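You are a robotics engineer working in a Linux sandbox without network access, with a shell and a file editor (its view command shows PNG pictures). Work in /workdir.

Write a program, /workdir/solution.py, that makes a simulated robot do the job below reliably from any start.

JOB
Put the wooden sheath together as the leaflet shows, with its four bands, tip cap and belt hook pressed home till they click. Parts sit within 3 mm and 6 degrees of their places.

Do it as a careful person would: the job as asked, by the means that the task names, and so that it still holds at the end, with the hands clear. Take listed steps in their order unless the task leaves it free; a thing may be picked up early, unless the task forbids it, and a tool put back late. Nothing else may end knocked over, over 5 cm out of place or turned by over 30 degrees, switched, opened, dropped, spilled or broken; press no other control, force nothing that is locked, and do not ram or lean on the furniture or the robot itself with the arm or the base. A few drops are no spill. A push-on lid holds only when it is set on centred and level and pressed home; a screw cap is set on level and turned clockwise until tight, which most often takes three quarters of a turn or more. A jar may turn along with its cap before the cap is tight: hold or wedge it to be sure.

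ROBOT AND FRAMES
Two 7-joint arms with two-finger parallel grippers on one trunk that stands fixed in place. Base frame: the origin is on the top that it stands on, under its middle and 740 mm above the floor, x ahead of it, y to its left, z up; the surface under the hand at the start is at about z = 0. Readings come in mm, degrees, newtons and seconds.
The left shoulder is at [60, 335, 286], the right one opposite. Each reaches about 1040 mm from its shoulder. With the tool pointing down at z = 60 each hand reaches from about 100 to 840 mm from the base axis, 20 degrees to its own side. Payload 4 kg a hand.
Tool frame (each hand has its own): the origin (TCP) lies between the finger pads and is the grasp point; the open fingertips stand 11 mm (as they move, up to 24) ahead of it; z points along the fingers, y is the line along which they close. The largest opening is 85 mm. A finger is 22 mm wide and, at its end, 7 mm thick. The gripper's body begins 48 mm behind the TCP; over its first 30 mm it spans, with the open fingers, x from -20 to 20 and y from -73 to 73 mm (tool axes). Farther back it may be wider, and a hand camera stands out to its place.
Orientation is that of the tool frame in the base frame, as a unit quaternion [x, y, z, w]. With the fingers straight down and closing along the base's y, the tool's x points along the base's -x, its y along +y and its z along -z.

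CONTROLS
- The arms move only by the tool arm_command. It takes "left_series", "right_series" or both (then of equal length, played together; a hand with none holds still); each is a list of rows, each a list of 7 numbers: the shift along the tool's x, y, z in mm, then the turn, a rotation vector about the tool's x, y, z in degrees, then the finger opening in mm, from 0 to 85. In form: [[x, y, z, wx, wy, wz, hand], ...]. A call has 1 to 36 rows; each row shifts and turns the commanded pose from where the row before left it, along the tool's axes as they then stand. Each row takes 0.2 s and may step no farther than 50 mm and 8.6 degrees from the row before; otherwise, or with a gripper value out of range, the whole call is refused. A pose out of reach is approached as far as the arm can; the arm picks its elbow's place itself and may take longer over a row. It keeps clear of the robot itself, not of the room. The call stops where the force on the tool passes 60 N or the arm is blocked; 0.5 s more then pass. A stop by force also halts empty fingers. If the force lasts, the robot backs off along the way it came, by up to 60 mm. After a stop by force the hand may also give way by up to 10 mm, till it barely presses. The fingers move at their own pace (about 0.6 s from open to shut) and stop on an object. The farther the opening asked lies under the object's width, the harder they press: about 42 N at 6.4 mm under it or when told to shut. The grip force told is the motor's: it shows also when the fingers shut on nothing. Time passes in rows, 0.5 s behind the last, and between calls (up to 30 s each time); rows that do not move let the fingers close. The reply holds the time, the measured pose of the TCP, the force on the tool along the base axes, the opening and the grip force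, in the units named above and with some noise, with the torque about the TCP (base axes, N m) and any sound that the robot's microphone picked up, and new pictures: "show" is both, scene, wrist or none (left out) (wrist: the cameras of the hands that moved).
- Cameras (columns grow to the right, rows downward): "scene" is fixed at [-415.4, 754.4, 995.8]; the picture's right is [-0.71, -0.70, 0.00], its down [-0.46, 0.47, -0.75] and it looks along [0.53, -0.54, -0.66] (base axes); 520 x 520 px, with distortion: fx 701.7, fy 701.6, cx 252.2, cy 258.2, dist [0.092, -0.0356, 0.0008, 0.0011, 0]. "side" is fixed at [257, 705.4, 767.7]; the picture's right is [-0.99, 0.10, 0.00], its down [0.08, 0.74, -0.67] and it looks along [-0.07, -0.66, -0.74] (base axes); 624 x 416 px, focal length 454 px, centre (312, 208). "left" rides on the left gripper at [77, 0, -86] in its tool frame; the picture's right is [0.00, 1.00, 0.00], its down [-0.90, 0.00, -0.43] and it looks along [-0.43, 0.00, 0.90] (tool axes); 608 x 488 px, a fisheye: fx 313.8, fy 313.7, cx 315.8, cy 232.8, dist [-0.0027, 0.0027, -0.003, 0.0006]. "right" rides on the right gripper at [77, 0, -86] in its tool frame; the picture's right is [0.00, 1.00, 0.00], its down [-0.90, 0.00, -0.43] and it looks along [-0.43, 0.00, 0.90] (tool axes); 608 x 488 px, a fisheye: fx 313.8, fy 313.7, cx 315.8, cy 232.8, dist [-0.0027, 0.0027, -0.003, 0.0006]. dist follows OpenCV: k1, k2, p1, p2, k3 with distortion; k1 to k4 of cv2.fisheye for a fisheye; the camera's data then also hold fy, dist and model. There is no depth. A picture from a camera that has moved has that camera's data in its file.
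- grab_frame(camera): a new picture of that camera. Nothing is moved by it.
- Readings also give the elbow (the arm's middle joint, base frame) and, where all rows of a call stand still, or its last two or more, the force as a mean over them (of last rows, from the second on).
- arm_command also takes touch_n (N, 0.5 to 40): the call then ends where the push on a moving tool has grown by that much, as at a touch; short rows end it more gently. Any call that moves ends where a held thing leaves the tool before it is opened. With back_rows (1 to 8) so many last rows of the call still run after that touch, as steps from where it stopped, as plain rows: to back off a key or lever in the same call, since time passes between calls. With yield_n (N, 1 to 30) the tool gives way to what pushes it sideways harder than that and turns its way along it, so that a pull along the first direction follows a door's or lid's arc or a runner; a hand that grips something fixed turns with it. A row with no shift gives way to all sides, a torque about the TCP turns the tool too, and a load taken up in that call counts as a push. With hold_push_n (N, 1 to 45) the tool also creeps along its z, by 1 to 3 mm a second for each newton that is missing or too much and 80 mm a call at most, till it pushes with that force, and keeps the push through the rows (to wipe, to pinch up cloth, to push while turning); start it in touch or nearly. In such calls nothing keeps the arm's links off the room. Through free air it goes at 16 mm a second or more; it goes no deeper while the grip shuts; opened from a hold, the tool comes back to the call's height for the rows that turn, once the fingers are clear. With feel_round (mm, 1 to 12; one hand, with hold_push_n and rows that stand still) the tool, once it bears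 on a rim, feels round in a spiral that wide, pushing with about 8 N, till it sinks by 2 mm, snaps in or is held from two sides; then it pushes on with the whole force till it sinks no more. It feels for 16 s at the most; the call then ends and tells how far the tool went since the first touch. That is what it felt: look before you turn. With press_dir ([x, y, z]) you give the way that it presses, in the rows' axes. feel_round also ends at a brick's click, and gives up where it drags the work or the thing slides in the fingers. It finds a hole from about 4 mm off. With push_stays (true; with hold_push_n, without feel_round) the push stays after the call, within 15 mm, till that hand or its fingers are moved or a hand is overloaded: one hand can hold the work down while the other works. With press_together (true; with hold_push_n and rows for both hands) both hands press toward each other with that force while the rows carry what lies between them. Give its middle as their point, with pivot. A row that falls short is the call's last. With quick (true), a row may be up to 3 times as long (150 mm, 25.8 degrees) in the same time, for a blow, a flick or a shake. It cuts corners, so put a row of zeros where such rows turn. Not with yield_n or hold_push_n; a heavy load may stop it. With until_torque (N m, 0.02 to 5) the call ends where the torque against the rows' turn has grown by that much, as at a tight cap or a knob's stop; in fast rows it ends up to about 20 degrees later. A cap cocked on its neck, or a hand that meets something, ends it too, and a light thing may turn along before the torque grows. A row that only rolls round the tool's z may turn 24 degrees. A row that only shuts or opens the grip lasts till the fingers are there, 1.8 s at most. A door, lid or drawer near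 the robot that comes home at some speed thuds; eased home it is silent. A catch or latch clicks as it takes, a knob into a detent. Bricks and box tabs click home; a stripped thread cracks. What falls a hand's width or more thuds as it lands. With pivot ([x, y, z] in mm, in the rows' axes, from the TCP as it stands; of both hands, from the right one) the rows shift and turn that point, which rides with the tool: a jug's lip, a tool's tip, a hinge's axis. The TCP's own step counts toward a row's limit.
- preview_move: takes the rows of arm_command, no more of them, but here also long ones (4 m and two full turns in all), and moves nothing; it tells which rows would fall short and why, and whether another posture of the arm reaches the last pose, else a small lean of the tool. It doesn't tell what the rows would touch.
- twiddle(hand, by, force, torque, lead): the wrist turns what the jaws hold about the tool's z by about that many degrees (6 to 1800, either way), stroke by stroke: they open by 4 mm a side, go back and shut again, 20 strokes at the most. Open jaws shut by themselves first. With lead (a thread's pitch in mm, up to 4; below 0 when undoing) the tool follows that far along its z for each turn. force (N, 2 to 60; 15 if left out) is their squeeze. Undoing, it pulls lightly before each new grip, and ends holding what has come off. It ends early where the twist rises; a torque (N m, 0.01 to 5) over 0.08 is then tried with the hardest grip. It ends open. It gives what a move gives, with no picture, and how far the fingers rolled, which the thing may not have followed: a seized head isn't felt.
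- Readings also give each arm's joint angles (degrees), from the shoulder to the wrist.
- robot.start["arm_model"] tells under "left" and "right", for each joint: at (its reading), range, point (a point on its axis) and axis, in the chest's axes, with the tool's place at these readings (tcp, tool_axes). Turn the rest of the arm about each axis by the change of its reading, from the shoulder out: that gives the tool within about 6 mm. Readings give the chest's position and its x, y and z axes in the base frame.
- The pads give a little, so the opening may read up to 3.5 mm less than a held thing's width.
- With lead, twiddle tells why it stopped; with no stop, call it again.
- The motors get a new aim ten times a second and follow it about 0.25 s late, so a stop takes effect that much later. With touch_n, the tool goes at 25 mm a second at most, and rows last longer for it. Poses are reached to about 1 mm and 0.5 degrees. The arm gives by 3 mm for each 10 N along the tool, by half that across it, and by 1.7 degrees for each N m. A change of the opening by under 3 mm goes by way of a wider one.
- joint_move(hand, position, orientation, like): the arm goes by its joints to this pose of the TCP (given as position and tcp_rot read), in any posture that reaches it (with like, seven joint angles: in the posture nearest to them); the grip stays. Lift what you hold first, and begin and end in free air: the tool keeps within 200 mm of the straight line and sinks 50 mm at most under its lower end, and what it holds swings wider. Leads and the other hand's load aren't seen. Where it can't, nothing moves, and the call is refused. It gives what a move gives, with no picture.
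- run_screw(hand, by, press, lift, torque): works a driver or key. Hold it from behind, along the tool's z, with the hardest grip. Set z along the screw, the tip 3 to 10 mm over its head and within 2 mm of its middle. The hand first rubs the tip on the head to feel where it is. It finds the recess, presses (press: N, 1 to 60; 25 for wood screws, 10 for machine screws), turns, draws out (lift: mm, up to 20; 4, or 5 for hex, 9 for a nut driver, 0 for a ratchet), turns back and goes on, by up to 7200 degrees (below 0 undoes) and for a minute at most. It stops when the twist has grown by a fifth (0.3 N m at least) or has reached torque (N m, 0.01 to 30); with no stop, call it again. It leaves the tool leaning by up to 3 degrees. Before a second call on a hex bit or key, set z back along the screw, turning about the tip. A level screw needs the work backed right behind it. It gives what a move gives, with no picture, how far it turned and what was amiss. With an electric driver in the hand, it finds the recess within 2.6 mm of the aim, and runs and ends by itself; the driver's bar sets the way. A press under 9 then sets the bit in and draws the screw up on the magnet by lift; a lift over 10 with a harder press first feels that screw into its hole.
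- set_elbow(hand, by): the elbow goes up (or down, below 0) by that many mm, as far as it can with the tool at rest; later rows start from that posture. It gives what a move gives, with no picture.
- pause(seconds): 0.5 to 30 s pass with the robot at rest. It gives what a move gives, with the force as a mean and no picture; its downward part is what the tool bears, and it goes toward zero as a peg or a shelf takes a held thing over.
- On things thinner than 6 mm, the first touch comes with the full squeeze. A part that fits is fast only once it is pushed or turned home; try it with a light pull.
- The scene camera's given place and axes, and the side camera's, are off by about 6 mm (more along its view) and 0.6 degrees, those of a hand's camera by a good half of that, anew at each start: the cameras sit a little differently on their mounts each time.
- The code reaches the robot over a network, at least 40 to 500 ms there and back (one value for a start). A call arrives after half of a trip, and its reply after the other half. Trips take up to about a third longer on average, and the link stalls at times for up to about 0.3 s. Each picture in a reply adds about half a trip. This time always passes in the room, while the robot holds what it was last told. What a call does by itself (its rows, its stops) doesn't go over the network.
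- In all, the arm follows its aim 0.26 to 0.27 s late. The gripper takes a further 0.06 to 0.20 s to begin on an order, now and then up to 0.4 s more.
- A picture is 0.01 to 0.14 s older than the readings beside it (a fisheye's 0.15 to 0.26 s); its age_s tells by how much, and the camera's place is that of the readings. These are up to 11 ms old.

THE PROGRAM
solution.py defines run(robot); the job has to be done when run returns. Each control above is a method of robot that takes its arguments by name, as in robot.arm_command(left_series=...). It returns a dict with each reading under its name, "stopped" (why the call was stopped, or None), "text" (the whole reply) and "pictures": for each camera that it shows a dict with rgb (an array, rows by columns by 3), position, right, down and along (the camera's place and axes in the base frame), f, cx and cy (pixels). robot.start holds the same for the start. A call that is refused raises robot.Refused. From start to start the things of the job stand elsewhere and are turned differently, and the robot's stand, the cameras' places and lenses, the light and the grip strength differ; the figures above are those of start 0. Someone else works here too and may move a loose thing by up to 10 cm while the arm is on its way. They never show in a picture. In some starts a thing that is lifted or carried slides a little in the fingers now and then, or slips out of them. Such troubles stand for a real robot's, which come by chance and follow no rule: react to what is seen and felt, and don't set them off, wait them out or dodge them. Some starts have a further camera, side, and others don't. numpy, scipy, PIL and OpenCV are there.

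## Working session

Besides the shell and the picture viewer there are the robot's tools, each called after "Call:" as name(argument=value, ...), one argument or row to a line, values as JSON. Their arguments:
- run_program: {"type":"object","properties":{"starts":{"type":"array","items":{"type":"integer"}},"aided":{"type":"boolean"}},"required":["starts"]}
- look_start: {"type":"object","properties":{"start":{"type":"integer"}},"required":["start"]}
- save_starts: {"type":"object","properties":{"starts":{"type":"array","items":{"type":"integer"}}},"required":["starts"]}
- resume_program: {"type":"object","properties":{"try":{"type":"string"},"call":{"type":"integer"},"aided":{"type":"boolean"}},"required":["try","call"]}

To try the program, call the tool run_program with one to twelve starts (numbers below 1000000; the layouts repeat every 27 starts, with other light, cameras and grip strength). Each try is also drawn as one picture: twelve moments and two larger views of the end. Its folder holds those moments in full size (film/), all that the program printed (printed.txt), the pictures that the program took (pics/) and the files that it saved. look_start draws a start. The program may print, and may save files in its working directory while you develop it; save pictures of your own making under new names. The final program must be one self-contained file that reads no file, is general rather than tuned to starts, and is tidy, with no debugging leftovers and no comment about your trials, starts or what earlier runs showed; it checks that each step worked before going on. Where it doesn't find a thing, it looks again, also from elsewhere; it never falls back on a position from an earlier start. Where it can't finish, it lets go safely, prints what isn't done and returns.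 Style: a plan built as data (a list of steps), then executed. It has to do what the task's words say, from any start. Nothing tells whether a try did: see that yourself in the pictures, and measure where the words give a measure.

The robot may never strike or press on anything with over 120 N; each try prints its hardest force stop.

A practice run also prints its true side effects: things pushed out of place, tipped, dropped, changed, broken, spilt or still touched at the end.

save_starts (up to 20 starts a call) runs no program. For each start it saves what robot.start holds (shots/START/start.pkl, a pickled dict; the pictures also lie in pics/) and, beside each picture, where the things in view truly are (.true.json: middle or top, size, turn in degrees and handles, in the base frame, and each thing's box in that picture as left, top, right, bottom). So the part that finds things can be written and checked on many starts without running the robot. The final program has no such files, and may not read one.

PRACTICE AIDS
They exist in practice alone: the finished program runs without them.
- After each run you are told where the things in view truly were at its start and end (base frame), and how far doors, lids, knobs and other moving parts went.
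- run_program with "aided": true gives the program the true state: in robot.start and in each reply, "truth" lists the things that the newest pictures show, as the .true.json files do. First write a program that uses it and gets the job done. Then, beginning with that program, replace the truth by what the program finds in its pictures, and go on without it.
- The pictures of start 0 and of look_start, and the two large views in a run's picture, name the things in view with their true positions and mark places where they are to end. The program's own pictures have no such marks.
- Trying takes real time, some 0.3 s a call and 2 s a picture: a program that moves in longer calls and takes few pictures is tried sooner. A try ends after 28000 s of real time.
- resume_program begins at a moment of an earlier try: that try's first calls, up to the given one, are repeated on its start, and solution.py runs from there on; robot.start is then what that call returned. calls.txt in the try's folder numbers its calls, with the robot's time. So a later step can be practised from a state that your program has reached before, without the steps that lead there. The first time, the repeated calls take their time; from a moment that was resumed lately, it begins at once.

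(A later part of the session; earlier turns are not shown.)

Call:
run_program(
  starts=[0,1,2,3,4,5,6,8,9,10,11,15],
  aided=true,
)

```text
start 0: the program ran to its end; ended at 773 s after 476 calls; force stops 0; side effects: none; picture: runs/031_start0/film.png
truly, at the start (base frame, mm): sheath back middle [226.0, 129.0, 6.0], turned -103.0 degrees; carved sheath front middle [353.0, 75.0, 9.0], turned -89.0 degrees; sheath peg middle [38.0, 203.0, 8.0], turned -44.0 degrees; sheath peg middle [145.0, 79.0, 8.0], turned -145.0 degrees; sheath peg middle [244.0, 305.0, 3.0], turned -151.0 degrees; sheath peg middle [215.0, 176.0, 19.0], turned 76.0 degrees; brass band middle [380.0, -199.0, 16.0], turned 70.0 degrees; brass band middle [229.0, -82.0, 15.0], turned -101.0 degrees; brass band middle [100.0, -129.0, 14.0], turned -100.0 degrees; brass band middle [269.0, -124.0, 13.0], turned -116.0 degrees; brass tip cap middle [188.0, -330.0, 12.0], turned 101.0 degrees; belt hook middle [436.0, 366.0, 14.0], turned 112.0 degrees; sheath leaflet middle [564.0, 93.0, 133.0], turned -81.0 degrees
truly, at the end (base frame, mm): sheath back middle [226.0, 130.0, 6.0], turned -107.0 degrees; carved sheath front middle [353.0, 75.0, 9.0], turned -89.0 degrees; sheath peg middle [204.0, 62.0, 12.0], turned -146.0 degrees; sheath peg middle [244.0, 305.0, 3.0], turned -151.0 degrees; sheath peg middle [238.0, 259.0, 12.0], turned 77.0 degrees; brass band middle [380.0, -199.0, 16.0], turned 70.0 degrees; brass band middle [229.0, -82.0, 15.0], turned -101.0 degrees; brass band middle [100.0, -129.0, 14.0], turned -100.0 degrees; brass band middle [269.0, -124.0, 13.0], turned -116.0 degrees; brass tip cap middle [188.0, -330.0, 12.0], turned 101.0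 degrees; belt hook middle [436.0, 366.0, 14.0], turned 112.0 degrees; sheath leaflet middle [564.0, 93.0, 133.0], turned -81.0 degrees
put peg 4 in: no way was found to move the peg
put peg 4 in: no way was found to move the peg
put peg 4 in: no way was found to move the peg
put peg 4 in: no way was found to move the peg
put peg 4 in: no way was found to move the peg
put peg 4 in: no way was found to move the peg
put peg 4 in no way was found to move the peg ABORT
cpu 135 heard

start 1: the program ran to its end; ended at 921 s after 607 calls; force stops 0; side effects: sh peg2 is still touched; picture: runs/031_start1/film.png
truly, at the start (base frame, mm): sheath back middle [626.0, 72.0, 6.0], turned 165.0 degrees; carved sheath front middle [580.0, -32.0, 9.0], turned 175.0 degrees; sheath peg middle [825.0, 47.0, 8.0], turned -152.0 degrees; sheath peg middle [617.0, 131.0, 8.0], turned -155.0 degrees; sheath peg middle [843.0, -71.0, 8.0], turned 103.0 degrees; sheath peg middle [801.0, 271.0, 8.0], turned -99.0 degrees; brass band middle [313.0, -83.0, 16.0], turned 13.0 degrees; brass band middle [389.0, 159.0, 15.0], turned -160.0 degrees; brass band middle [278.0, 33.0, 14.0], turned 173.0 degrees; brass band middle [386.0, 59.0, 13.0], turned 126.0 degrees; brass tip cap middle [170.0, 109.0, 12.0], turned 25.0 degrees; belt hook middle [693.0, 246.0, 14.0], turned -134.0 degrees; sheath leaflet middle [733.0, -240.0, 133.0], turned -170.0 degrees
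truly, at the end (base frame, mm): sheath back middle [627.0, 72.0, 6.0], turned 107.0 degrees; carved sheath front middle [580.0, -32.0, 9.0], turned 175.0 degrees; sheath peg middle [756.0, 98.0, 12.0], turned -147.0 degrees; sheath peg middle [756.0, 58.0, 12.0], turned 131.0 degrees; brass band middle [313.0, -83.0, 16.0], turned 13.0 degrees; brass band middle [389.0, 159.0, 15.0], turned -160.0 degrees; brass band middle [278.0, 33.0, 14.0], turned 173.0 degrees; brass band middle [386.0, 59.0, 13.0], turned 126.0 degrees; brass tip cap middle [170.0, 109.0, 12.0], turned 25.0 degrees; belt hook middle [693.0, 246.0, 14.0], turned -134.0 degrees; sheath leaflet middle [733.0, -240.0, 133.0], turned -170.0 degrees
put peg 4 in: a peg does not stand in its hole
put peg 4 in: the fingers hold 0 mm of the peg, not 6
put peg 4 in: the fingers hold 0 mm of the peg, not 6
put peg 4 in: the fingers hold 0 mm of the peg, not 6
put peg 4 in: the fingers hold 0 mm of the peg, not 6
put peg 4 in: the fingers hold 0 mm of the peg, not 6
put peg 4 in the fingers hold 0 mm of the peg, not 6 ABORT
cpu 98 heard

start 2: the program ran to its end; ended at 749 s after 465 calls; force stops 0; side effects: none; picture: runs/031_start2/film.png
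truly, at the start (base frame, mm): sheath back middle [229.0, 141.0, 6.0], turned -103.0 degrees; carved sheath front middle [333.0, 79.0, 9.0], turned -91.0 degrees; sheath peg middle [230.0, 487.0, 8.0], turned -44.0 degrees; sheath peg middle [80.0, 160.0, 8.0], turned 35.0 degrees; sheath peg middle [279.0, 341.0, 8.0], turned -22.0 degrees; sheath peg middle [153.0, 118.0, 8.0], turned -122.0 degrees; brass band middle [346.0, -225.0, 16.0], turned 101.0 degrees; brass band middle [82.0, -99.0, 15.0], turned -71.0 degrees; brass band middle [163.0, -195.0, 14.0], turned -78.0 degrees; brass band middle [282.0, -124.0, 13.0], turned -109.0 degrees; brass tip cap middle [382.0, -315.0, 12.0], turned 89.0 degrees; belt hook middle [369.0, 294.0, 14.0], turned 134.0 degrees; sheath leaflet middle [535.0, -15.0, 133.0], turned -91.0 degrees
truly, at the end (base frame, mm): sheath back middle [228.0, 140.0, 6.0], turned -105.0 degrees; carved sheath front middle [333.0, 79.0, 9.0], turned -91.0 degrees; sheath peg middle [279.0, 341.0, 8.0], turned -22.0 degrees; sheath peg middle [237.0, 270.0, 12.0], turned -127.0 degrees; brass band middle [346.0, -225.0, 16.0], turned 101.0 degrees; brass band middle [82.0, -99.0, 15.0], turned -71.0 degrees; brass band middle [163.0, -195.0, 14.0], turned -78.0 degrees; brass band middle [282.0, -124.0, 13.0], turned -109.0 degrees; brass tip cap middle [382.0, -315.0, 12.0], turned 89.0 degrees; belt hook middle [369.0, 294.0, 14.0], turned 134.0 degrees; sheath leaflet middle [535.0, -15.0, 133.0], turned -91.0 degrees
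put peg 1 in: the peg is not where it was
put peg 1 in: the peg did not come up
put peg 3 in: the peg is not where it was
put peg 4 in: the peg is not where it was
put peg 4 in: the peg is not where it was
put peg 4 in: the peg is not where it was
put peg 4 in the fingers met something on their way to the peg ABORT
cpu 92 heard

start 3: the program ran to its end; ended at 865 s after 586 calls; force stops 0; side effects: none; picture: runs/031_start3/film.png
truly, at the start (base frame, mm): sheath back middle [231.0, 85.0, 6.0], turned -106.0 degrees; carved sheath front middle [332.0, 62.0, 9.0], turned -92.0 degrees; sheath peg middle [357.0, 288.0, 8.0], turned -124.0 degrees; sheath peg middle [157.0, 240.0, 8.0], turned 22.0 degrees; sheath peg middle [223.0, 287.0, 8.0], turned 39.0 degrees; sheath peg middle [416.0, 189.0, 8.0], turned -178.0 degrees; brass band middle [349.0, -204.0, 16.0], turned 125.0 degrees; brass band middle [255.0, -166.0, 15.0], turned -81.0 degrees; brass band middle [149.0, -106.0, 14.0], turned -83.0 degrees; brass band middle [337.0, -137.0, 13.0], turned -133.0 degrees; brass tip cap middle [154.0, -315.0, 12.0], turned 98.0 degrees; belt hook middle [142.0, 98.0, 14.0], turned -153.0 degrees; sheath leaflet middle [561.0, 133.0, 133.0], turned -95.0 degrees
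truly, at the end (base frame, mm): sheath back middle [381.0, 160.0, 7.0], turned -90.0 degrees; carved sheath front middle [380.0, 160.0, 22.0], turned -90.0 degrees; brass band middle [372.0, 146.0, 16.0], turned -91.0 degrees; brass band middle [255.0, -166.0, 15.0], turned -81.0 degrees; brass band middle [149.0, -106.0, 14.0], turned -83.0 degrees; brass band middle [337.0, -137.0, 13.0], turned -133.0 degrees; brass tip cap middle [154.0, -315.0, 12.0], turned 98.0 degrees; belt hook middle [142.0, 98.0, 14.0], turned -153.0 degrees; sheath leaflet middle [561.0, 133.0, 133.0], turned -95.0 degrees
put peg 4 in: the peg did not come up
variant: pressed
slide band 1 on: the sheath is not where it was
press band 1 home: the sheath is not where it was
press band 1 home: the sheath is not where it was
press band 1 home: the sheath is not where it was
press band 1 home: the sheath is not where it was
press band 1 home the sheath is not where it was ABORT
cpu 80 heard

start 4: the program ran to its end; ended at 1734 s after 1017 calls; force stops 0; side effects: none; picture: runs/031_start4/film.png
truly, at the start (base frame, mm): sheath back middle [223.0, 62.0, 6.0], turned -102.0 degrees; carved sheath front middle [329.0, -3.0, 9.0], turned -92.0 degrees; sheath peg middle [391.0, 9.0, 8.0], turned -70.0 degrees; sheath peg middle [293.0, 404.0, 8.0], turned 83.0 degrees; sheath peg middle [436.0, 247.0, 8.0], turned -95.0 degrees; brass band middle [291.0, -320.0, 16.0], turned 64.0 degrees; brass band middle [217.0, -190.0, 15.0], turned -122.0 degrees; brass band middle [189.0, -341.0, 14.0], turned -48.0 degrees; brass band middle [306.0, -235.0, 13.0], turned -143.0 degrees; brass tip cap middle [182.0, -437.0, 12.0], turned 121.0 degrees; belt hook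 middle [140.0, 376.0, 14.0], turned -19.0 degrees; sheath leaflet middle [543.0, -21.0, 133.0], turned -88.0 degrees
truly, at the end (base frame, mm): sheath back middle [385.0, 75.0, 7.0], turned -145.0 degrees; carved sheath front middle [385.0, 75.0, 22.0], turned -89.0 degrees; brass band middle [377.0, 161.0, 16.0], turned -106.0 degrees; brass band middle [378.0, 91.0, 15.0], turned -146.0 degrees; brass band middle [378.0, 31.0, 14.0], turned -87.0 degrees; brass band middle [379.0, -32.0, 13.0], turned 168.0 degrees; brass tip cap middle [380.0, -94.0, 13.0], turned -166.0 degrees; belt hook middle [376.0, 196.0, 37.0], turned -90.0 degrees; sheath leaflet middle [543.0, -21.0, 133.0], turned -88.0 degrees
band 1 home right 372
band 2 NO CLICK right 437 [143.4  -0.4  12.9]
band 3 home right 498
band 4 NO CLICK right 558 [265.3  -0.3  21.3]
band 1 NO CLICK right 610 [76.3  0.4 14.0]
band 2 NO CLICK right 681 [142.7  -0.6  13.9]
band 3 home right 737
band 4 NO CLICK right 791 [268.2  -0.8  17.5]
tip cap home right 858
put the belt hook in: the right hand found no free way
band 1 NO CLICK right 944 [77.2  0.4 13.2]
band 2 home right 1011
press band 2 home ABORT by time
cpu 66 heard snap@497 pop@555 snap@734 snap@855 snap@890

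start 5: the program ran to its end; ended at 1796 s after 988 calls; force stops 0; side effects: none; picture: runs/031_start5/film.png
truly, at the start (base frame, mm): sheath back middle [227.0, 26.0, 6.0], turned -101.0 degrees; carved sheath front middle [345.0, 16.0, 9.0], turned -99.0 degrees; sheath peg middle [193.0, 188.0, 19.0], turned 121.0 degrees; sheath peg middle [175.0, 290.0, 8.0], turned -109.0 degrees; sheath peg middle [132.0, 27.0, 8.0], turned 91.0 degrees; sheath peg middle [142.0, 79.0, 8.0], turned -14.0 degrees; brass band middle [386.0, -281.0, 16.0], turned 67.0 degrees; brass band middle [70.0, -243.0, 15.0], turned -112.0 degrees; brass band middle [293.0, -312.0, 14.0], turned -77.0 degrees; brass band middle [194.0, -193.0, 13.0], turned -122.0 degrees; brass tip cap middle [279.0, -371.0, 12.0], turned 72.0 degrees; belt hook middle [129.0, 121.0, 14.0], turned 150.0 degrees; sheath leaflet middle [544.0, 63.0, 133.0], turned -87.0 degrees
truly, at the end (base frame, mm): sheath back middle [382.0, 70.0, 7.0], turned -106.0 degrees; carved sheath front middle [382.0, 70.0, 22.0], turned -90.0 degrees; brass band middle [375.0, 142.0, 16.0], turned -107.0 degrees; brass band middle [375.0, 91.0, 15.0], turned 125.0 degrees; brass band middle [374.0, 26.0, 14.0], turned -90.0 degrees; brass band middle [374.0, -35.0, 13.0], turned -99.0 degrees; brass tip cap middle [373.0, -99.0, 13.0], turned -54.0 degrees; belt hook middle [129.0, 121.0, 14.0], turned 150.0 degrees; sheath leaflet middle [544.0, 63.0, 133.0], turned -87.0 degrees
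variant: pressed
band 1 home right 334
band 2 NO CLICK right 416 [142.0  -0.7  13.7]
band 3 home right 459
band 4 NO CLICK right 516 [262.2  -0.6  20.8]
band 1 home right 559
band 2 home right 609
band 3 home right 663
band 1 NO CLICK right 723 [77.0 -1.0 14.0]
band 2 NO CLICK right 800 [141.6  -0.1  14.1]
band 3 home right 858
band 4 NO CLICK right 916 [269.2  -1.1  15.8]
tip cap home right 982
slide tip cap on ABORT by time
cpu 62 heard snap@458 pop@507 snap@660 pop@663 snap@856 snap@980

start 6: the program ran to its end; ended at 584 s after 407 calls; force stops 0; side effects: none; picture: runs/031_start6/film.png
truly, at the start (base frame, mm): sheath back middle [646.0, 81.0, 6.0], turned 168.0 degrees; carved sheath front middle [583.0, -53.0, 9.0], turned 175.0 degrees; sheath peg middle [570.0, 147.0, 8.0], turned 24.0 degrees; sheath peg middle [738.0, 147.0, 8.0], turned -166.0 degrees; sheath peg middle [832.0, 36.0, 3.0], turned 70.0 degrees; sheath peg middle [818.0, -68.0, 8.0], turned -76.0 degrees; brass band middle [291.0, 8.0, 16.0], turned -29.0 degrees; brass band middle [370.0, 124.0, 15.0], turned 142.0 degrees; brass band middle [256.0, 169.0, 14.0], turned 177.0 degrees; brass band middle [347.0, -76.0, 13.0], turned 97.0 degrees; brass tip cap middle [180.0, 101.0, 12.0], turned 16.0 degrees; belt hook middle [640.0, 200.0, 14.0], turned 53.0 degrees; sheath leaflet middle [545.0, -254.0, 133.0], turned -171.0 degrees
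truly, at the end (base frame, mm): sheath back middle [645.0, 82.0, 6.0], turned 165.0 degrees; carved sheath front middle [583.0, -53.0, 9.0], turned 175.0 degrees; sheath peg middle [576.0, 102.0, 12.0], turned -161.0 degrees; sheath peg middle [832.0, 36.0, 3.0], turned 70.0 degrees; sheath peg middle [774.0, 75.0, 12.0], turned -85.0 degrees; brass band middle [291.0, 8.0, 16.0], turned -29.0 degrees; brass band middle [370.0, 124.0, 15.0], turned 142.0 degrees; brass band middle [256.0, 169.0, 14.0], turned 177.0 degrees; brass band middle [347.0, -76.0, 13.0], turned 97.0 degrees; brass tip cap middle [180.0, 101.0, 12.0], turned 16.0 degrees; belt hook middle [640.0, 200.0, 14.0], turned 53.0 degrees; sheath leaflet middle [545.0, -254.0, 133.0], turned -171.0 degrees
put peg 1 in: a peg does not stand in its hole
put peg 3 in: no way was found to move the peg
put peg 3 in: no way was found to move the peg
put peg 3 in: no way was found to move the peg
put peg 3 in: the fingers hold 0 mm of the peg, not 6
put peg 3 in: no way was found to move the peg
put peg 3 in no way was found to move the peg ABORT
cpu 86 heard

start 8: the program ran to its end; ended at 1421 s after 925 calls; force stops 0; side effects: none; picture: runs/031_start8/film.png
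truly, at the start (base frame, mm): sheath back middle [353.0, -66.0, 6.0], turned -14.0 degrees; carved sheath front middle [388.0, 35.0, 9.0], turned -2.0 degrees; sheath peg middle [193.0, 54.0, 8.0], turned 1.0 degrees; sheath peg middle [253.0, -163.0, 8.0], turned 171.0 degrees; sheath peg middle [161.0, -47.0, 8.0], turned 168.0 degrees; brass band middle [734.0, 76.0, 16.0], turned -139.0 degrees; brass band middle [643.0, -176.0, 15.0], turned 16.0 degrees; brass band middle [726.0, -206.0, 14.0], turned -3.0 degrees; brass band middle [619.0, 19.0, 13.0], turned -17.0 degrees; brass tip cap middle [836.0, 4.0, 12.0], turned 154.0 degrees; belt hook middle [57.0, -117.0, 14.0], turned 16.0 degrees; sheath leaflet middle [425.0, 251.0, 133.0], turned 16.0 degrees
truly, at the end (base frame, mm): sheath back middle [463.0, -191.0, 7.0], turned 48.0 degrees; carved sheath front middle [462.0, -191.0, 22.0], turned 68.0 degrees; brass band middle [439.0, -271.0, 16.0], turned 49.0 degrees; brass band middle [462.0, -212.0, 15.0], turned -128.0 degrees; brass band middle [486.0, -152.0, 14.0], turned -178.0 degrees; brass band middle [508.0, -96.0, 13.0], turned 65.0 degrees; brass tip cap middle [900.0, 19.0, 13.0], turned 145.0 degrees; belt hook middle [57.0, -117.0, 14.0], turned 16.0 degrees
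band 1 home left 397
slide band 2 on: the left arm was stopped on its way
band 2 NO CLICK left 608 [142.6  -0.5  12.3]
band 3 NO CLICK left 703 [206.1   0.1  17.1]
band 4 NO CLICK left 773 [264.9   0.6  20.8]
slide tip cap on: the tip cap is not where it was
slide tip cap on: no way was found to move the tip cap
slide tip cap on: no way was found to move the tip cap
slide tip cap on: no way was found to move the tip cap
slide tip cap on: no way was found to move the tip cap
slide tip cap on no way was found to move the tip cap ABORT
cpu 81 heard

start 9: the program ran to its end; ended at 772 s after 527 calls; force stops 0; side effects: none; picture: runs/031_start9/film.png
truly, at the start (base frame, mm): sheath back middle [612.0, 138.0, 6.0], turned 145.0 degrees; carved sheath front middle [675.0, -45.0, 9.0], turned 171.0 degrees; sheath peg middle [728.0, 67.0, 3.0], turned 113.0 degrees; sheath peg middle [851.0, 142.0, 8.0], turned 92.0 degrees; sheath peg middle [725.0, 98.0, 19.0], turned -16.0 degrees; sheath peg middle [870.0, -111.0, 8.0], turned -124.0 degrees; brass band middle [259.0, -19.0, 16.0], turned -7.0 degrees; brass band middle [401.0, 49.0, 15.0], turned 162.0 degrees; brass band middle [264.0, 80.0, 14.0], turned -158.0 degrees; brass band middle [374.0, -81.0, 13.0], turned 145.0 degrees; brass tip cap middle [177.0, 141.0, 12.0], turned -14.0 degrees; belt hook middle [770.0, 276.0, 14.0], turned 2.0 degrees; sheath leaflet middle [614.0, -245.0, 133.0], turned 180.0 degrees
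truly, at the end (base frame, mm): sheath back middle [612.0, 139.0, 6.0], turned 161.0 degrees; carved sheath front middle [675.0, -45.0, 9.0], turned 171.0 degrees; sheath peg middle [728.0, 67.0, 3.0], turned 113.0 degrees; sheath peg middle [743.0, 124.0, 12.0], turned 117.0 degrees; sheath peg middle [545.0, 154.0, 12.0], turned -31.0 degrees; sheath peg middle [730.0, 86.0, 12.0], turned -80.0 degrees; brass band middle [259.0, -19.0, 16.0], turned -7.0 degrees; brass band middle [401.0, 49.0, 15.0], turned 162.0 degrees; brass band middle [264.0, 80.0, 14.0], turned -158.0 degrees; brass band middle [374.0, -81.0, 13.0], turned 145.0 degrees; brass tip cap middle [177.0, 141.0, 12.0], turned -14.0 degrees; belt hook middle [770.0, 276.0, 14.0], turned 2.0 degrees; sheath leaflet middle [614.0, -245.0, 133.0], turned 180.0 degrees
put peg 3 in: a peg does not stand in its hole
put peg 3 in: no way was found to move the peg
put peg 3 in: no way was found to move the peg
put peg 3 in: the fingers hold 0 mm of the peg, not 6
put peg 3 in: no way was found to move the peg
put peg 3 in: no way was found to move the peg
put peg 3 in the fingers hold 0 mm of the peg, not 6 ABORT
cpu 114 heard

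start 10: the program ran to its end; ended at 1308 s after 711 calls; force stops 0; side effects: none; picture: runs/031_start10/film.png
truly, at the start (base frame, mm): sheath back middle [220.0, 113.0, 6.0], turned -105.0 degrees; carved sheath front middle [326.0, 57.0, 9.0], turned -88.0 degrees; sheath peg middle [118.0, 69.0, 8.0], turned 43.0 degrees; sheath peg middle [220.0, 189.0, 19.0], turned -64.0 degrees; sheath peg middle [262.0, 134.0, 8.0], turned 136.0 degrees; sheath peg middle [313.0, 313.0, 8.0], turned 79.0 degrees; brass band middle [421.0, -213.0, 16.0], turned 130.0 degrees; brass band middle [168.0, -171.0, 15.0], turned -103.0 degrees; brass band middle [209.0, -256.0, 14.0], turned -113.0 degrees; brass band middle [210.0, -102.0, 13.0], turned -130.0 degrees; brass tip cap middle [207.0, -338.0, 12.0], turned 89.0 degrees; belt hook middle [263.0, 307.0, 9.0], turned -160.0 degrees; sheath leaflet middle [511.0, 122.0, 133.0], turned -83.0 degrees
truly, at the end (base frame, mm): sheath back middle [370.0, -167.0, 7.0], turned -100.0 degrees; carved sheath front middle [370.0, -167.0, 22.0], turned -90.0 degrees; brass band middle [362.0, -86.0, 16.0], turned -100.0 degrees; brass band middle [362.0, -148.0, 15.0], turned -95.0 degrees; brass band middle [362.0, -212.0, 14.0], turned -95.0 degrees; brass band middle [362.0, -272.0, 13.0], turned -101.0 degrees; brass tip cap middle [207.0, -338.0, 12.0], turned 89.0 degrees; belt hook middle [223.0, 316.0, 9.0], turned -158.0 degrees; sheath leaflet middle [511.0, 122.0, 133.0], turned -83.0 degrees
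put peg 4 in: the right hand found no free way
variant: pressed
band 1 home right 384
band 2 NO CLICK right 446 [142.3  -0.4  13.1]
band 3 home right 520
band 4 home right 582
slide tip cap on: the left hand found no free way
slide tip cap on: the left hand found no free way
slide tip cap on: the left hand found no free way
slide tip cap on: the left hand found no free way
slide tip cap on: the left hand found no free way
slide tip cap on the left hand found no free way ABORT
cpu 90 heard

start 11: the program ran to its end; ended at 1051 s after 796 calls; force stops 0; side effects: sh back is still touched; picture: runs/031_start11/film.png
truly, at the start (base frame, mm): sheath back middle [360.0, -88.0, 6.0], turned -18.0 degrees; carved sheath front middle [385.0, 38.0, 9.0], turned -2.0 degrees; sheath peg middle [96.0, 65.0, 8.0], turned 170.0 degrees; sheath peg middle [205.0, -63.0, 19.0], turned 15.0 degrees; sheath peg middle [367.0, -181.0, 8.0], turned -95.0 degrees; sheath peg middle [358.0, -147.0, 8.0], turned 98.0 degrees; brass band middle [739.0, 43.0, 16.0], turned -159.0 degrees; brass band middle [581.0, -185.0, 15.0], turned -17.0 degrees; brass band middle [640.0, -208.0, 14.0], turned -24.0 degrees; brass band middle [587.0, -51.0, 13.0], turned -79.0 degrees; brass tip cap middle [774.0, -42.0, 12.0], turned 156.0 degrees; belt hook middle [350.0, -242.0, 14.0], turned -68.0 degrees; sheath leaflet middle [501.0, 223.0, 133.0], turned -8.0 degrees
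truly, at the end (base frame, mm): sheath back middle [362.0, -88.0, 5.0], turned -48.0 degrees; carved sheath front middle [385.0, 38.0, 9.0], turned -2.0 degrees; sheath peg middle [206.0, -61.0, 19.0], turned 15.0 degrees; sheath peg middle [233.0, -77.0, 12.0], turned -111.0 degrees; sheath peg middle [233.0, -118.0, 12.0], turned 108.0 degrees; brass band middle [739.0, 43.0, 16.0], turned -159.0 degrees; brass band middle [581.0, -185.0, 15.0], turned -17.0 degrees; brass band middle [640.0, -208.0, 14.0], turned -24.0 degrees; brass band middle [587.0, -51.0, 13.0], turned -79.0 degrees; brass tip cap middle [774.0, -42.0, 12.0], turned 156.0 degrees; belt hook middle [350.0, -242.0, 14.0], turned -68.0 degrees; sheath leaflet middle [501.0, 223.0, 133.0], turned -8.0 degrees
put peg 4 in: the peg is nowhere to be seen
put peg 4 in: no way was found to move the peg
put peg 4 in: no way was found to move the peg
put peg 4 in: the peg is not where it was
put peg 4 in: the fingers met something on their way to the peg
put peg 4 in: no way was found to move the peg
put peg 4 in the fingers met something on their way to the peg ABORT
cpu 138 heard

start 15: the program ran to its end; ended at 1093 s after 578 calls; force stops 0; side effects: none; picture: runs/031_start15/film.png
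truly, at the start (base frame, mm): sheath back middle [245.0, -7.0, 6.0], turned -102.0 degrees; carved sheath front middle [347.0, -89.0, 9.0], turned -92.0 degrees; sheath peg middle [139.0, 4.0, 8.0], turned -169.0 degrees; sheath peg middle [117.0, 269.0, 8.0], turned -90.0 degrees; sheath peg middle [410.0, -93.0, 8.0], turned 80.0 degrees; brass band middle [393.0, -383.0, 16.0], turned 130.0 degrees; brass band middle [191.0, -258.0, 15.0], turned -78.0 degrees; brass band middle [150.0, -383.0, 14.0], turned -109.0 degrees; brass band middle [261.0, -237.0, 13.0], turned -148.0 degrees; brass tip cap middle [137.0, -481.0, 12.0], turned 106.0 degrees; belt hook middle [60.0, 85.0, 14.0], turned -149.0 degrees; sheath leaflet middle [567.0, 13.0, 133.0], turned -80.0 degrees
truly, at the end (base frame, mm): sheath back middle [360.0, -34.0, 7.0], turned -159.0 degrees; carved sheath front middle [361.0, -34.0, 22.0], turned -90.0 degrees; brass band middle [353.0, 48.0, 16.0], turned 116.0 degrees; brass band middle [353.0, -13.0, 15.0], turned -91.0 degrees; brass band middle [150.0, -383.0, 14.0], turned -109.0 degrees; brass band middle [261.0, -237.0, 13.0], turned -148.0 degrees; brass tip cap middle [69.0, -431.0, 12.0], turned 65.0 degrees; belt hook middle [60.0, 85.0, 14.0], turned -149.0 degrees
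slide band 1 on: the band 1 does not sit in the fingers as it should
band 1 home right 382
band 2 home right 446
slide band 3 on: no way was found to move the band 3
slide band 3 on: no way was found to move the band 3
slide band 3 on: no way was found to move the band 3
slide band 3 on: no way was found to move the band 3
slide band 3 on: no way was found to move the band 3
slide band 3 on no way was found to move the band 3 ABORT
cpu 73 heard snap@445
```

```bash
cd /workdir; for r in 031_start4 031_start5 031_start8 031_start10 031_start15 031_start3 030_start1; do echo "## $r"; grep -E "^== slide|take @.*(band|cap)|confirm (band|tip)|put_down|snap|pop" runs/$r/trace.txt | cut -c1-150 | sed -e 's/support.*at \[/ [/' | head -40; done
```

```text
## 031_start4
== slide band 1 on @281 t=428 cpu=40
  put_down @290 right lean -0 w53 open 69 cost 0.0 at [352.7  69.0  21.6] yaw -90
  take @297 band 1 right lean 25 w58 open 74 cost 0.0 at [ 296.4 -309.7   23.7] yaw -118
    fit#28 confirm band 1  [ 291.3 -319.6   15.5] 61.71 T [ 291 -320   16] 64 90
== slide band 2 on @378 t=594 cpu=43
  take @378 band 2 right lean 25 w53 open 69 cost 0.0 at [ 223.0 -180.0   24.7] yaw -122
    fit#34 confirm band 2  [ 216.9 -189.8   14.6] 57.67 T [ 217 -190   15] -122 90
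== slide band 3 on @443 t=717 cpu=45
  take @443 band 3 right lean 30 w48 open 64 cost 1.5 at [ 194.3 -347.6   26.5] yaw 130
    fit#38 confirm band 3  [ 188.9 -341.0   13.8] 127.77 T [ 189 -341   14] -48 90
  put_down @454 right lean 30 w48 open 64 cost 0.8 at [ 216.5 -236.2   26.5] yaw -150
  take @461 band 3 right lean 25 w48 open 64 cost 0.0 at [ 220.3 -234.1   25.7] yaw -150
    fit#39 confirm band 3  [ 210.0 -240.3   13.8] 30.10 T [ 210 -240   14] 141 90
      497 r [354.2  -9.3  68.9] F [0.2 0.0 1.0] w 48.2 touch ['heard: snap', 'row 13 (right hand): force']
== slide band 4 on @504 t=814 cpu=48
  take @504 band 4 right lean 25 w43 open 59 cost 0.3 at [ 307.5 -223.3   26.0] yaw -101
    fit#43 confirm band 4  [ 305.8 -235.0   12.7] 78.85 T [ 306 -235   13] -143 90
      555 r [353.6 -51.3  76.6] F [ 1.6  1.1 -1.2] w 42.7  ['heard: pop']
  put_down @628 right lean -0 w53 open 69 cost 0.0 at [372.7 109.0  21.6] yaw -90
  put_down @699 right lean -0 w53 open 69 cost 0.0 at [372.7 109.0  21.6] yaw -90
      734 r [374.5   4.4  31.6] F [-0.5 -1.1 -1.7] w 48.2 touch ['heard: snap', 'row 13 (right hand): force']
== slide tip cap on @797 t=1352 cpu=56
  put_down @809 right lean -0 w53 open 69 cost 0.0 at [372.7 109.0  21.6] yaw -90
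  take @816 tip cap right lean 25 w36 open 52 cost 0.0 at [ 186.9 -442.0   26.8] yaw 133
    fit#58 confirm tip cap  [ 181.9 -436.9   11.9] -47.03 T [ 182 -437   12] 121 90
      855 r [ 376.8 -105.8   72.3] F [ 0.5 -0.4 -0.7] w 35.4 touch ['heard: snap', 'row 14 (right hand): force']
      890 r [371.7 190.7  59.2] F [-0.7 -0.4  0.2] w 18.0 touch ['heard: snap', 'row 8 (right hand): force']
  put_down @963 right lean -0 w49 open 65 cost 0.4 at [372.8  58.0  22.4] yaw -90
## 031_start5
== slide band 1 on @249 t=406 cpu=39
  put_down @258 right lean -0 w53 open 69 cost 0.0 at [352.7  49.0  21.6] yaw -90
  take @265 band 1 right lean 25 w58 open 74 cost 0.0 at [ 390.8 -270.9   23.7] yaw -115
    fit#28 confirm band 1  [ 386.2 -281.1   15.5] 65.16 T [ 386 -281   16] 67 90
== slide band 2 on @340 t=567 cpu=42
  take @340 band 2 right lean 32 w53 open 69 cost 1.5 at [  74.7 -230.4   24.0] yaw -113
    fit#34 confirm band 2  [  69.4 -243.2   14.6] -112.34 T [  70 -243   15] -112 90
  put_down @352 right lean 32 w53 open 69 cost 0.8 at [247.0 132.1  24.0] yaw -120
  take @360 band 2 right lean 25 w53 open 69 cost 0.0 at [245.8 130.0  24.7] yaw -120
    fit#35 confirm band 2  [240.4 119.9  14.6] 59.97 T [241 120  15] -23 90
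== slide band 3 on @422 t=730 cpu=46
  take @422 band 3 right lean 25 w48 open 64 cost 0.7 at [ 294.7 -323.6   25.7] yaw 98
    fit#39 confirm band 3  [ 293.1 -311.7   13.8] -82.35 T [ 293 -312   14] -77 90
      458 r [356.2 -24.1  73.7] F [-0.5  1.0 -1.3] w 48.1 touch ['heard: snap', 'row 14 (right hand): force']
== slide band 4 on @465 t=803 cpu=47
  take @465 band 4 right lean 25 w43 open 59 cost 0.3 at [ 191.1 -180.3   26.0] yaw -79
    fit#43 confirm band 4  [ 193.9 -193.1   12.7] 99.59 T [ 194 -193   13] -122 90
      507 r [355.6 -70.0  72.1] F [ 1.1 -0.9 -1.0] w 42.6 touch ['heard: pop', 'row 30 (right hand): force']
  put_down @627 right lean -0 w53 open 69 cost 0.0 at [372.7 109.0  21.6] yaw -90
      660 r [373.6   3.5  31.7] F [ 1.5  0.0 -2.1] w 47.9 touch ['heard: snap', 'row 13 (right hand): force']
      663 r [373.9   3.9  31.2] F [ 0.1 -0.6 -0.5] w 47.9  ['heard: pop']
  put_down @743 right lean -15 w53 open 69 cost 0.3 at [372.7 105.3  23.8] yaw -90
  put_down @818 right lean -0 w53 open 69 cost 0.0 at [372.7 109.0  21.6] yaw -90
      856 r [377.1  10.4  29.4] F [-0.3 -0.4 -1.2] w 48.6 touch ['heard: snap', 'row 28 (right hand): force']
== slide tip cap on @922 t=1682 cpu=58
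  put_down @936 right lean -0 w53 open 69 cost 0.0 at [372.7 109.0  21.6] yaw -90
  take @943 tip cap right lean 25 w36 open 52 cost 0.7 at [ 277.8 -378.3   26.8] yaw 83
    fit#65 confirm tip cap  [ 278.6 -371.2   11.9] -96.67 T [ 279 -371   12] 72 90
      980 r [ 373.5 -106.5   70.0] F [ 0.1 -1.4 -1.2] w 35.7 touch ['heard: snap', 'row 16 (right hand): force']
## 031_start8
== slide band 1 on @283 t=384 cpu=38
  put_down @292 left lean -0 w53 open 69 cost 0.4 at [ 470.1 -148.5   21.6] yaw -110
  take @300 band 1 left lean 25 w58 open 74 cost 0.4 at [725.8  69.0  23.7] yaw 40
    fit#28 confirm band 1  [734.3  76.5  15.5] -141.51 T [734  76  16] -139 90
== slide band 2 on @403 t=596 cpu=43
  take @403 band 2 left lean 25 w53 open 69 cost 1.3 at [ 632.3 -179.0   24.7] yaw 16
    fit#34 confirm band 2  [ 643.2 -175.3   14.6] -164.75 T [ 643 -176   15] 16 90
== slide band 2 on @430 t=635 cpu=44
  take @524 band 2 left lean 32 w53 open 61 cost 2.3 at [590.2 -47.6  24.2] yaw -129
    fit#35 confirm band 2  [587.1 -53.0   7.4] 31.80 T [587 -53   8] 51 0
  put_down @537 left lean -58 w53 open 69 cost 1.2 at [ 345.4 -111.6   21.1] yaw 150
  take @549 band 2 left lean 25 w53 open 69 cost 0.0 at [ 370.0 -125.8   24.7] yaw 150
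    fit#36 confirm band 2  [ 358.8 -120.6   14.6] -29.19 T [ 359 -120   15] -118 90
== slide band 3 on @614 t=913 cpu=53
  take @614 band 3 right lean -0 w48 open 64 cost 0.1 at [ 726.5 -205.9   23.8] yaw 172
    fit#40 confirm band 3  [ 726.2 -205.8   13.8] 173.20 T [ 726 -206   14] -3 90
  put_down @630 right lean -0 w48 open 64 cost 0.0 at [270.0   0.0  23.8] yaw -90
  take @638 band 3 left lean 25 w48 open 64 cost 0.3 at [270.0 -11.9  25.7] yaw 90
    fit#41 confirm band 3  [269.8   1.0  13.8] -91.49 T [270   1  14] 173 90
== slide band 4 on @709 t=1094 cpu=55
  take @709 band 4 left lean 25 w43 open 59 cost 0.7 at [606.9  13.8  26.0] yaw 24
    fit#45 confirm band 4  [619.0  19.2  12.7] -155.62 T [619  19  13] -17 90
== slide tip cap on @779 t=1226 cpu=57
  take @779 tip cap left lean -30 w36 open 52 cost 0.9 at [828.2   6.9  27.5] yaw 165
    fit#49 confirm tip cap  [847.3   0.5  11.9] -0.58 T [900  19  13] 145 97
== slide tip cap on @792 t=1246 cpu=58
== slide tip cap on @806 t=1262 cpu=61
== slide tip cap on @917 t=1408 cpu=75
== slide tip cap on @921 t=1416 cpu=78
== slide tip cap on @925 t=1421 cpu=79
## 031_start10
  put_down @222 right lean -0 w6 open 22 cost 0.0 at [117.2  62.3  33.4] yaw -99
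== slide band 1 on @296 t=498 cpu=41
  put_down @304 right lean -0 w53 open 69 cost 0.0 at [352.7 -31.0  21.6] yaw -90
  take @312 band 1 right lean 25 w58 open 74 cost 0.0 at [ 427.6 -221.8   23.7] yaw 127
    fit#29 confirm band 1  [ 421.1 -212.5   15.5] -51.72 T [ 421 -213   16] 130 90
== slide band 2 on @390 t=673 cpu=44
  take @390 band 2 right lean 25 w53 open 69 cost 0.0 at [ 170.9 -159.0   24.7] yaw -104
    fit#35 confirm band 2  [ 168.0 -170.2   14.6] 77.37 T [ 168 -171   15] -103 90
== slide band 3 on @452 t=806 cpu=46
  put_down @465 left lean -0 w53 open 69 cost 0.0 at [ 352.7 -151.0   21.6] yaw 90
  take @472 band 3 right lean 25 w48 open 64 cost 0.3 at [ 215.1 -245.0   25.7] yaw -120
    fit#40 confirm band 3  [ 209.0 -255.7   13.8] 61.81 T [ 209 -256   14] -113 90
== slide band 4 on @526 t=957 cpu=48
  take @526 band 4 right lean 25 w43 open 59 cost 0.3 at [209.9 -89.4  26.0] yaw -88
    fit#44 confirm band 4  [ 210.3 -102.5   12.7] 91.48 T [ 210 -102   13] -130 90
== slide tip cap on @588 t=1081 cpu=50
  take @588 tip cap left lean -15 w36 open 52 cost 1.6 at [ 206.0 -334.3   27.1] yaw 102
== slide tip cap on @595 t=1096 cpu=54
  take @595 tip cap left lean -15 w36 open 52 cost 6.6 at [ 206.0 -334.3   27.1] yaw 102
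== slide tip cap on @599 t=1105 cpu=58
  take @599 tip cap left lean -15 w36 open 52 cost 11.6 at [ 206.0 -334.3   27.1] yaw 102
== slide tip cap on @703 t=1288 cpu=77
  take @703 tip cap left lean -15 w36 open 52 cost 16.6 at [ 205.9 -334.0   27.1] yaw 102
== slide tip cap on @707 t=1298 cpu=81
  take @707 tip cap left lean -15 w36 open 52 cost 21.6 at [ 205.9 -334.0   27.1] yaw 102
== slide tip cap on @711 t=1307 cpu=84
  take @711 tip cap left lean -15 w36 open 52 cost 26.6 at [ 205.9 -334.0   27.1] yaw 102
## 031_start15
== slide band 1 on @246 t=454 cpu=38
  put_down @254 right lean -0 w53 open 69 cost 0.0 at [352.7   9.0  21.6] yaw -90
  take @262 band 1 right lean 25 w58 open 74 cost 0.0 at [ 400.8 -392.3   23.7] yaw 130
    fit#28 confirm band 1  [ 392.9 -383.0   15.5] -52.87 T [ 393 -383   16] 130 90
  put_down @288 left lean 25 w53 open 69 cost 0.8 at [352.7  16.5  24.3] yaw -90
  put_down @295 right lean 25 w58 open 74 cost 0.0 at [ 400.8 -392.3   23.7] yaw 130
== slide band 1 on @304 t=562 cpu=41
  take @314 band 1 right lean 25 w58 open 74 cost 0.0 at [ 400.5 -391.8   23.7] yaw 130
    fit#32 confirm band 1  [ 392.9 -382.8   15.5] -49.84 T [ 393 -383   16] -51 90
== slide band 2 on @388 t=724 cpu=43
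  take @388 band 2 left lean -15 w53 open 69 cost 2.1 at [ 190.1 -253.9   24.9] yaw 102
    fit#38 confirm band 2  [ 190.8 -257.5   14.6] 101.96 T [ 191 -258   15] -78 90
  put_down @402 left lean -15 w53 open 69 cost 0.6 at [ 416.8 -238.1   24.9] yaw 150
  take @409 band 2 right lean 25 w53 open 69 cost 0.3 at [ 430.0 -245.8   24.7] yaw 150
    fit#39 confirm band 2  [ 420.2 -240.6   14.6] -30.38 T [ 421 -241   15] 125 90
      445 r [353.3 -23.8  68.3] F [-0.1  0.1  0.0] w 53.2 touch ['heard: snap', 'row 16 (right hand): force']
== slide band 3 on @452 t=852 cpu=47
== slide band 3 on @456 t=860 cpu=48
== slide band 3 on @460 t=867 cpu=50
== slide band 3 on @570 t=1076 cpu=67
== slide band 3 on @574 t=1085 cpu=69
== slide band 3 on @578 t=1092 cpu=71
## 031_start3
  put_down @234 right lean -0 w6 open 22 cost 0.3 at [ 450.0 -155.0   24.6] yaw -90
  put_down @251 right lean 30 w6 open 22 cost 0.5 at [390.0  19.2  27.7] yaw -90
== slide band 1 on @309 t=469 cpu=47
  put_down @317 right lean -0 w53 open 69 cost 0.0 at [372.7 209.0  21.6] yaw -90
  take @325 band 1 right lean 25 w58 open 74 cost 0.0 at [ 354.9 -213.0   23.7] yaw 123
    fit#31 confirm band 1  [ 349.2 -204.1   15.5] -57.68 T [ 349 -204   16] 125 90
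  put_down @345 right lean 25 w58 open 74 cost 0.0 at [ 354.9 -213.0   23.7] yaw 123
== slide band 1 on @355 t=538 cpu=49
  take @365 band 1 right lean 25 w58 open 74 cost 0.0 at [ 354.9 -213.0   23.7] yaw 123
    fit#34 confirm band 1  [ 348.7 -203.7   15.5] -56.97 T [ 349 -203   16] 3 90
## 030_start1
  put_down @164 left lean -30 w6 open 22 cost 0.9 at [820.5  46.7  34.7] yaw -179
  put_down @185 left lean -30 w6 open 22 cost 0.9 at [820.5  46.7  34.7] yaw -179
  put_down @207 left lean -30 w6 open 22 cost 0.9 at [820.5  46.7  34.7] yaw -179
  put_down @369 left lean -30 w6 open 22 cost 0.9 at [821.2  47.0  34.7] yaw -179
  put_down @393 left lean -30 w6 open 22 cost 0.9 at [821.2  47.0  34.7] yaw -179
  put_down @416 left lean -30 w6 open 22 cost 0.9 at [821.2  47.0  34.7] yaw -179
  put_down @597 left lean -30 w6 open 22 cost 0.9 at [820.7  47.7  34.7] yaw -180
  put_down @642 left lean -15 w6 open 22 cost 0.6 at [801.3 270.7  34.5] yaw -179
== slide band 1 on @750 t=1160 cpu=123
  put_down @762 left lean -0 w53 open 69 cost 0.3 at [567.2  31.0  21.6] yaw 90
  take @771 band 1 left lean 25 w58 open 74 cost 0.0 at [323.6 -81.4  23.7] yaw -169
    fit#60 confirm band 1  [312.2 -83.3  15.5] 10.44 T [313 -83  16] 13 90
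== slide band 2 on @856 t=1357 cpu=128
  take @856 band 2 left lean 25 w53 open 69 cost 0.0 at [399.9 163.2  24.7] yaw -160
    fit#67 confirm band 2  [388.2 159.4  14.6] 19.06 T [389 159  15] -160 90
== slide band 3 on @914 t=1464 cpu=129
  take @914 band 3 left lean 25 w48 open 64 cost 0.3 at [289.6  30.6  25.7] yaw 168
    fit#71 confirm band 3  [276.7  33.3  13.8] -12.78 T [278  33  14] 173 90
  put_down @944 left lean 25 w48 open 64 cost 0.3 at [289.6  30.6  25.7] yaw 168
== slide band 3 on @958 t=1539 cpu=131
  take @958 band 3 left lean 25 w48 open 64 cost 0.0 at [289.6  30.6  25.7] yaw 168
    fit#73 confirm band 3  [278.0  33.7  13.8] -12.97 T [279  34  14] -100 90
```

```bash
cd /workdir && for r in 031_start10 031_start15; do echo "## $r"; awk '/^== press band 1/{p=1} /^== slide band 2/{p=0} p' runs/$r/trace.txt | sed -n '/push_home/,$p' | cut -c1-150 | head -40; done; echo; awk '/^== slide band 3/{p=1} /^== press band 1/{if(p)exit} p' runs/031_start4/trace.txt | sed -n '/push_home/,$p'| cut -c1-160 | head -75
```

```text
## 031_start10
  push_home @368 
  slide_along @368 [173.2   0.5  14.0] -> 80.5 14.2
      369 r [352.8 -32.1  31.4] F [-0.8  1.5 -2.9] w 58.0 touch ['row 16 (right hand): force']
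      370 r [353.6 -35.7  31.8] F [-1.6  1.9 -4.0] w 58.0  
      371 r [352.2 -17.8  33.0] F [-0.6  2.2 -4.2] w 58.0 touch ['row 6 (right hand): force']
      372 r [353.6 -22.8  33.5] F [-0.8  2.0 -5.0] w 58.0  
      373 r [354.2 -19.5  33.9] F [-1.4  2.3 -5.6] w 58.0 touch ['row 3 (right hand): force']
      374 r [353.1 -24.0  34.2] F [ 1.0  1.1 -6.2] w 58.0  
      375 r [352.1  -5.7  33.6] F [ 0.7 -1.7 -8.4] w 58.0 touch 
      376 r [351.9  -5.4  33.7] F [ 0.9 -2.4 -7.6] w 58.0  
      377 r [352.4  -6.4  31.7] F [ 1.6 -0.5 -2.3] w 58.0  
      378 r [352.8  -6.4  30.5] F [ 1.4 -0.1 -0.8] w 58.0  
  shove @378 6 from [82.7 -0.5 12.6]
      379 r [353.1   4.4  30.6] F [ 1.2 -0.2 -3.4] w 58.0 touch ['row 19 (right hand): force']
      380 r [353.1   4.4  30.5] F [ 0.2 -0.6 -3.4] w 58.0  
      381 r [353.4   3.6  29.6] F [-0.9  1.3  0.7] w 58.0  
      382 r [353.0   4.0  29.7] F [ 0.4 -0.2  0.7] w 58.0  
  shove @382 -3 from [74.6 -0.1 12.1]
      383 r [352.7   2.5  29.2] F [1.3 0.4 0.0] w 58.0 touch ['row 4 (right hand): force']
      384 r [352.4   3.0  29.1] F [ 1.1 -0.6 -0.0] w 58.0  
  lay_down @384 
      385 l [352.2  44.6  28.8] F [-3.0  2.2 -1.9] w 57.3 touch 
      385 r [352.1   3.2  26.4] F [ 3.0 -0.8  0.5] w 58.0 touch 
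      386 l [352.3  43.9  27.1] F [-1.9 -0.1 -0.6] w 57.3 touch ['row 6 (right hand): force']
      386 r [352.4   2.6  24.9] F [ 1.4 -0.7 -1.5] w 58.0 touch ['row 6 (right hand): force']
## 031_start15
  push_home @373 
  slide_along @373 [175.9   1.0  13.7] -> 80.5 14.2
      374 r [350.7  32.4  29.3] F [ 2.7 -0.8 -1.9] w 57.4 touch 
      375 r [350.7  32.6  29.5] F [ 2.3 -1.4 -1.8] w 57.4  
      376 r [351.2  32.9  28.3] F [ 1.7 -0.4 -0.6] w 57.4  
      377 r [351.8  31.3  28.0] F [ 0.2  0.3 -0.6] w 57.4  
  shove @377 6 from [81.9  0.2 12.0]
      378 r [352.7  40.5  28.6] F [ 0.2 -1.0 -2.5] w 57.4 touch ['row 18 (right hand): force']
      379 r [352.7  40.7  28.5] F [ 0.1 -0.5 -2.9] w 57.4  
      380 r [352.9  40.1  27.9] F [-0.0 -0.3  0.9] w 57.4  
  shove @380 -3 from [75.3  0.2 12.1]
      381 r [352.6  38.7  27.3] F [-0.1 -0.1 -0.1] w 57.4 touch ['row 5 (right hand): force']
      382 r [352.7  38.9  27.5] F [ 0.3 -0.5 -0.5] w 57.4  
  lay_down @382 
      383 l [352.6  82.6  29.5] F [-0.2  0.7 -1.6] w 57.3 touch 
      383 r [352.6  38.8  26.4] F [ 0.6 -0.5  0.1] w 57.4 touch 
      384 l [352.3  82.9  26.6] F [-0.2 -1.2  0.4] w 57.3 touch ['row 8 (right hand): force']
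      384 r [352.6  39.1  24.7] F [-0.2  0.8 -0.3] w 57.4 touch ['row 8 (right hand): force']

  push_home @494 
  slide_along @494 [326.4  -0.3  11.7] -> 210.5 12.4
      495 r [354.1 -15.2  68.9] F [0.0 0.0 0.3] w 48.2 touch 
      496 r [354.0 -15.2  68.9] F [0.0 0.2 0.0] w 48.2  
  shove @496 6 from [211.1  -0.1  11.7]
      497 r [354.2  -9.3  68.9] F [0.2 0.0 1.0] w 48.2 touch ['heard: snap', 'row 13 (right hand): force']
      498 r [354.2  -9.3  68.9] F [ 0.3 -0.4  0.5] w 48.2  
  lay_down @498 
      499 l [354.7  43.4  31.6] F [-2.8  2.3 -4.7] w 48.4 touch 
      499 r [354.1  -9.0  29.3] F [ 2.0 -2.4  1.1] w 48.2 touch 
      500 l [355.2  44.2  28.0] F [-0.4  1.7 -3.7] w 48.4 touch ['row 8 (left hand): force']
      500 r [354.7  -8.6  25.2] F [-0.4 -0.2  1.0] w 48.2 touch ['row 8 (left hand): force']
== slide band 4 on @504 t=814 cpu=48
  take @504 band 4 right lean 25 w43 open 59 cost 0.3 at [ 307.5 -223.3   26.0] yaw -101
    fit#43 confirm band 4 support 0.67 d [ 0.4 -0.5  0.0] [-0.0 -0.0 -0.3] at [ 305.8 -235.0   12.7] 78.85 T [ 306 -235   13] -143 90
      512 r [ 307.7 -224.2   26.6] F [ 0.2 -0.2  0.2] w 60.0 touch 
      settle x1 [-0.1 -0.3  0.6] [ 0.0 -0.1 -0.3]
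  take @519 sheath left lean 25 w49 open 65 cost 0.7 at [355.2  44.0  26.9] yaw -91
    fit#44 confirm sheath support 0.78 d [2.2 0.2 0.0] [-0.0  0.0 -0.1] at [362.7  44.8  16.5] -90.82 T [363  47  22] -91 0
      525 l [354.1  42.5  27.7] F [0.2 0.1 0.5] w 64.6 touch 
      settle x2 [-0.1  0.3 -0.3] [-0.1  0.2  0.2]
      531 r [ 350.8 -157.7   71.5] F [ 0.1  0.4 -0.2] w 42.7 touch 
    fit#45 look_in_hand sheath support 0.55 d [-0.1 -0.0 -0.0] [ 0.0 -0.5  0.2] at [362.1  43.7  61.6] -91.07 T [363  46  67] -91 0
    fit#46 look_in_hand band 4 support 0.54 d [-0.4  0.0 -0.0] [-0.0 -0.1  0.0] at [ 351.0 -145.5   57.9] -90.95 T [ 351 -145   58] -58 90
      settle x2 [ 0.1 -0.1 -0.5] [-0.1  0.1  0.1]
  slide_along @535 [346.7   0.0   9.4] -> 336.5 9.9
      536 r [ 351.7 -139.7   71.0] F [ 0.3 -0.8 -0.2] w 42.7 touch 
  slide_along @536 [335.4   0.3   9.2] -> 326.5 11.8
      537 r [ 351.8 -131.9   73.8] F [-0.2  0.1 -0.4] w 42.7 touch 
  push_home @537 
  slide_along @537 [327.7   0.0  11.3] -> 270.5 11.5
      538 r [353.3 -74.9  73.1] F [-0.8  0.4  0.5] w 42.7 touch 
      539 r [353.4 -75.2  73.1] F [-0.2  0.1 -0.3] w 42.7  
  shove @539 6 from [271.1   0.5  11.7]
      540 r [353.1 -66.4  72.9] F [ 0.7 -0.9  0.4] w 42.7 touch ['row 17 (right hand): force']
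      541 r [352.8 -66.4  73.9] F [ 0.1 -0.5 -0.5] w 42.7  
  shove @541 -3 from [265.6  -0.1  12.7]
      542 r [352.2 -72.7  73.3] F [-0.7 -0.1 -0.6] w 42.7 touch 
      543 r [352.3 -72.6  73.3] F [ 0.3 -0.1 -0.2] w 42.7  
  shove @543 10 from [271.7  -0.3  12.2]
      544 r [353.3 -61.5  73.5] F [-0.3 -0.6 -0.1] w 42.7 touch ['row 25 (right hand): force']
      545 r [353.3 -61.6  74.2] F [ 0.5 -0.9 -0.2] w 42.7  
  shove @545 -3 from [265.6  -0.2  14.2]
      546 r [352.7 -67.1  73.7] F [1.9 1.0 0.1] w 42.7 touch 
      547 r [352.6 -67.0  73.6] F [1.0 0.1 0.2] w 42.7  
  shove @547 14 from [270.8  -0.5  14.6]
      548 r [354.0 -54.6  72.9] F [ 0.1 -1.9  0.1] w 42.7 touch ['row 28 (right hand): force']
      549 r [354.1 -54.7  73.7] F [ 0.1 -1.5 -0.6] w 42.7  
      550 r [353.7 -55.2  73.4] F [ 0.6 -0.2 -0.3] w 42.7  
  shove @550 -3 from [265.6  -0.3  16.0]
      551 r [353.1 -62.4  73.5] F [ 1.5  0.6 -0.3] w 42.7 touch 
      552 r [353.1 -62.5  73.5] F [1.0 0.7 0.1] w 42.7  
      553 r [353.4 -62.5  71.5] F [1.0 0.0 1.5] w 42.7  
      554 r [353.8 -51.0  70.5] F [ 0.9 -2.0  0.5] w 42.7 touch ['row 20 (right hand): force']
      555 r [353.6 -51.3  76.6] F [ 1.6  1.1 -1.2] w 42.7  ['heard: pop']
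      556 r [353.6 -46.9  76.2] F [ 1.8 -1.6  0.4] w 42.7 touch ['row 14 (right hand): force']
      557 r [353.2 -47.4  76.3] F [ 1.6 -1.2 -0.8] w 42.7  
      558 r [354.0 -47.7  75.7] F [ 0.8 -0.5  0.1] w 42.7  
  lay_down @558 
      559 l [355.4  62.5  32.5] F [ 0.8 -0.6  2.4] w 48.5 touch 
      559 r [354.2 -47.9  37.5] F [-0.7  0.6 -2.2] w 42.7 touch 
      560 l [355.5  62.5  28.0] F [ 0.8  1.2 -1.7] w 48.5 touch ['row 11 (left hand): force']
      560 r [354.3 -47.7  30.0] F [ 0.2 -1.7  0.4] w 42.7 touch ['row 11 (left hand): force']
```

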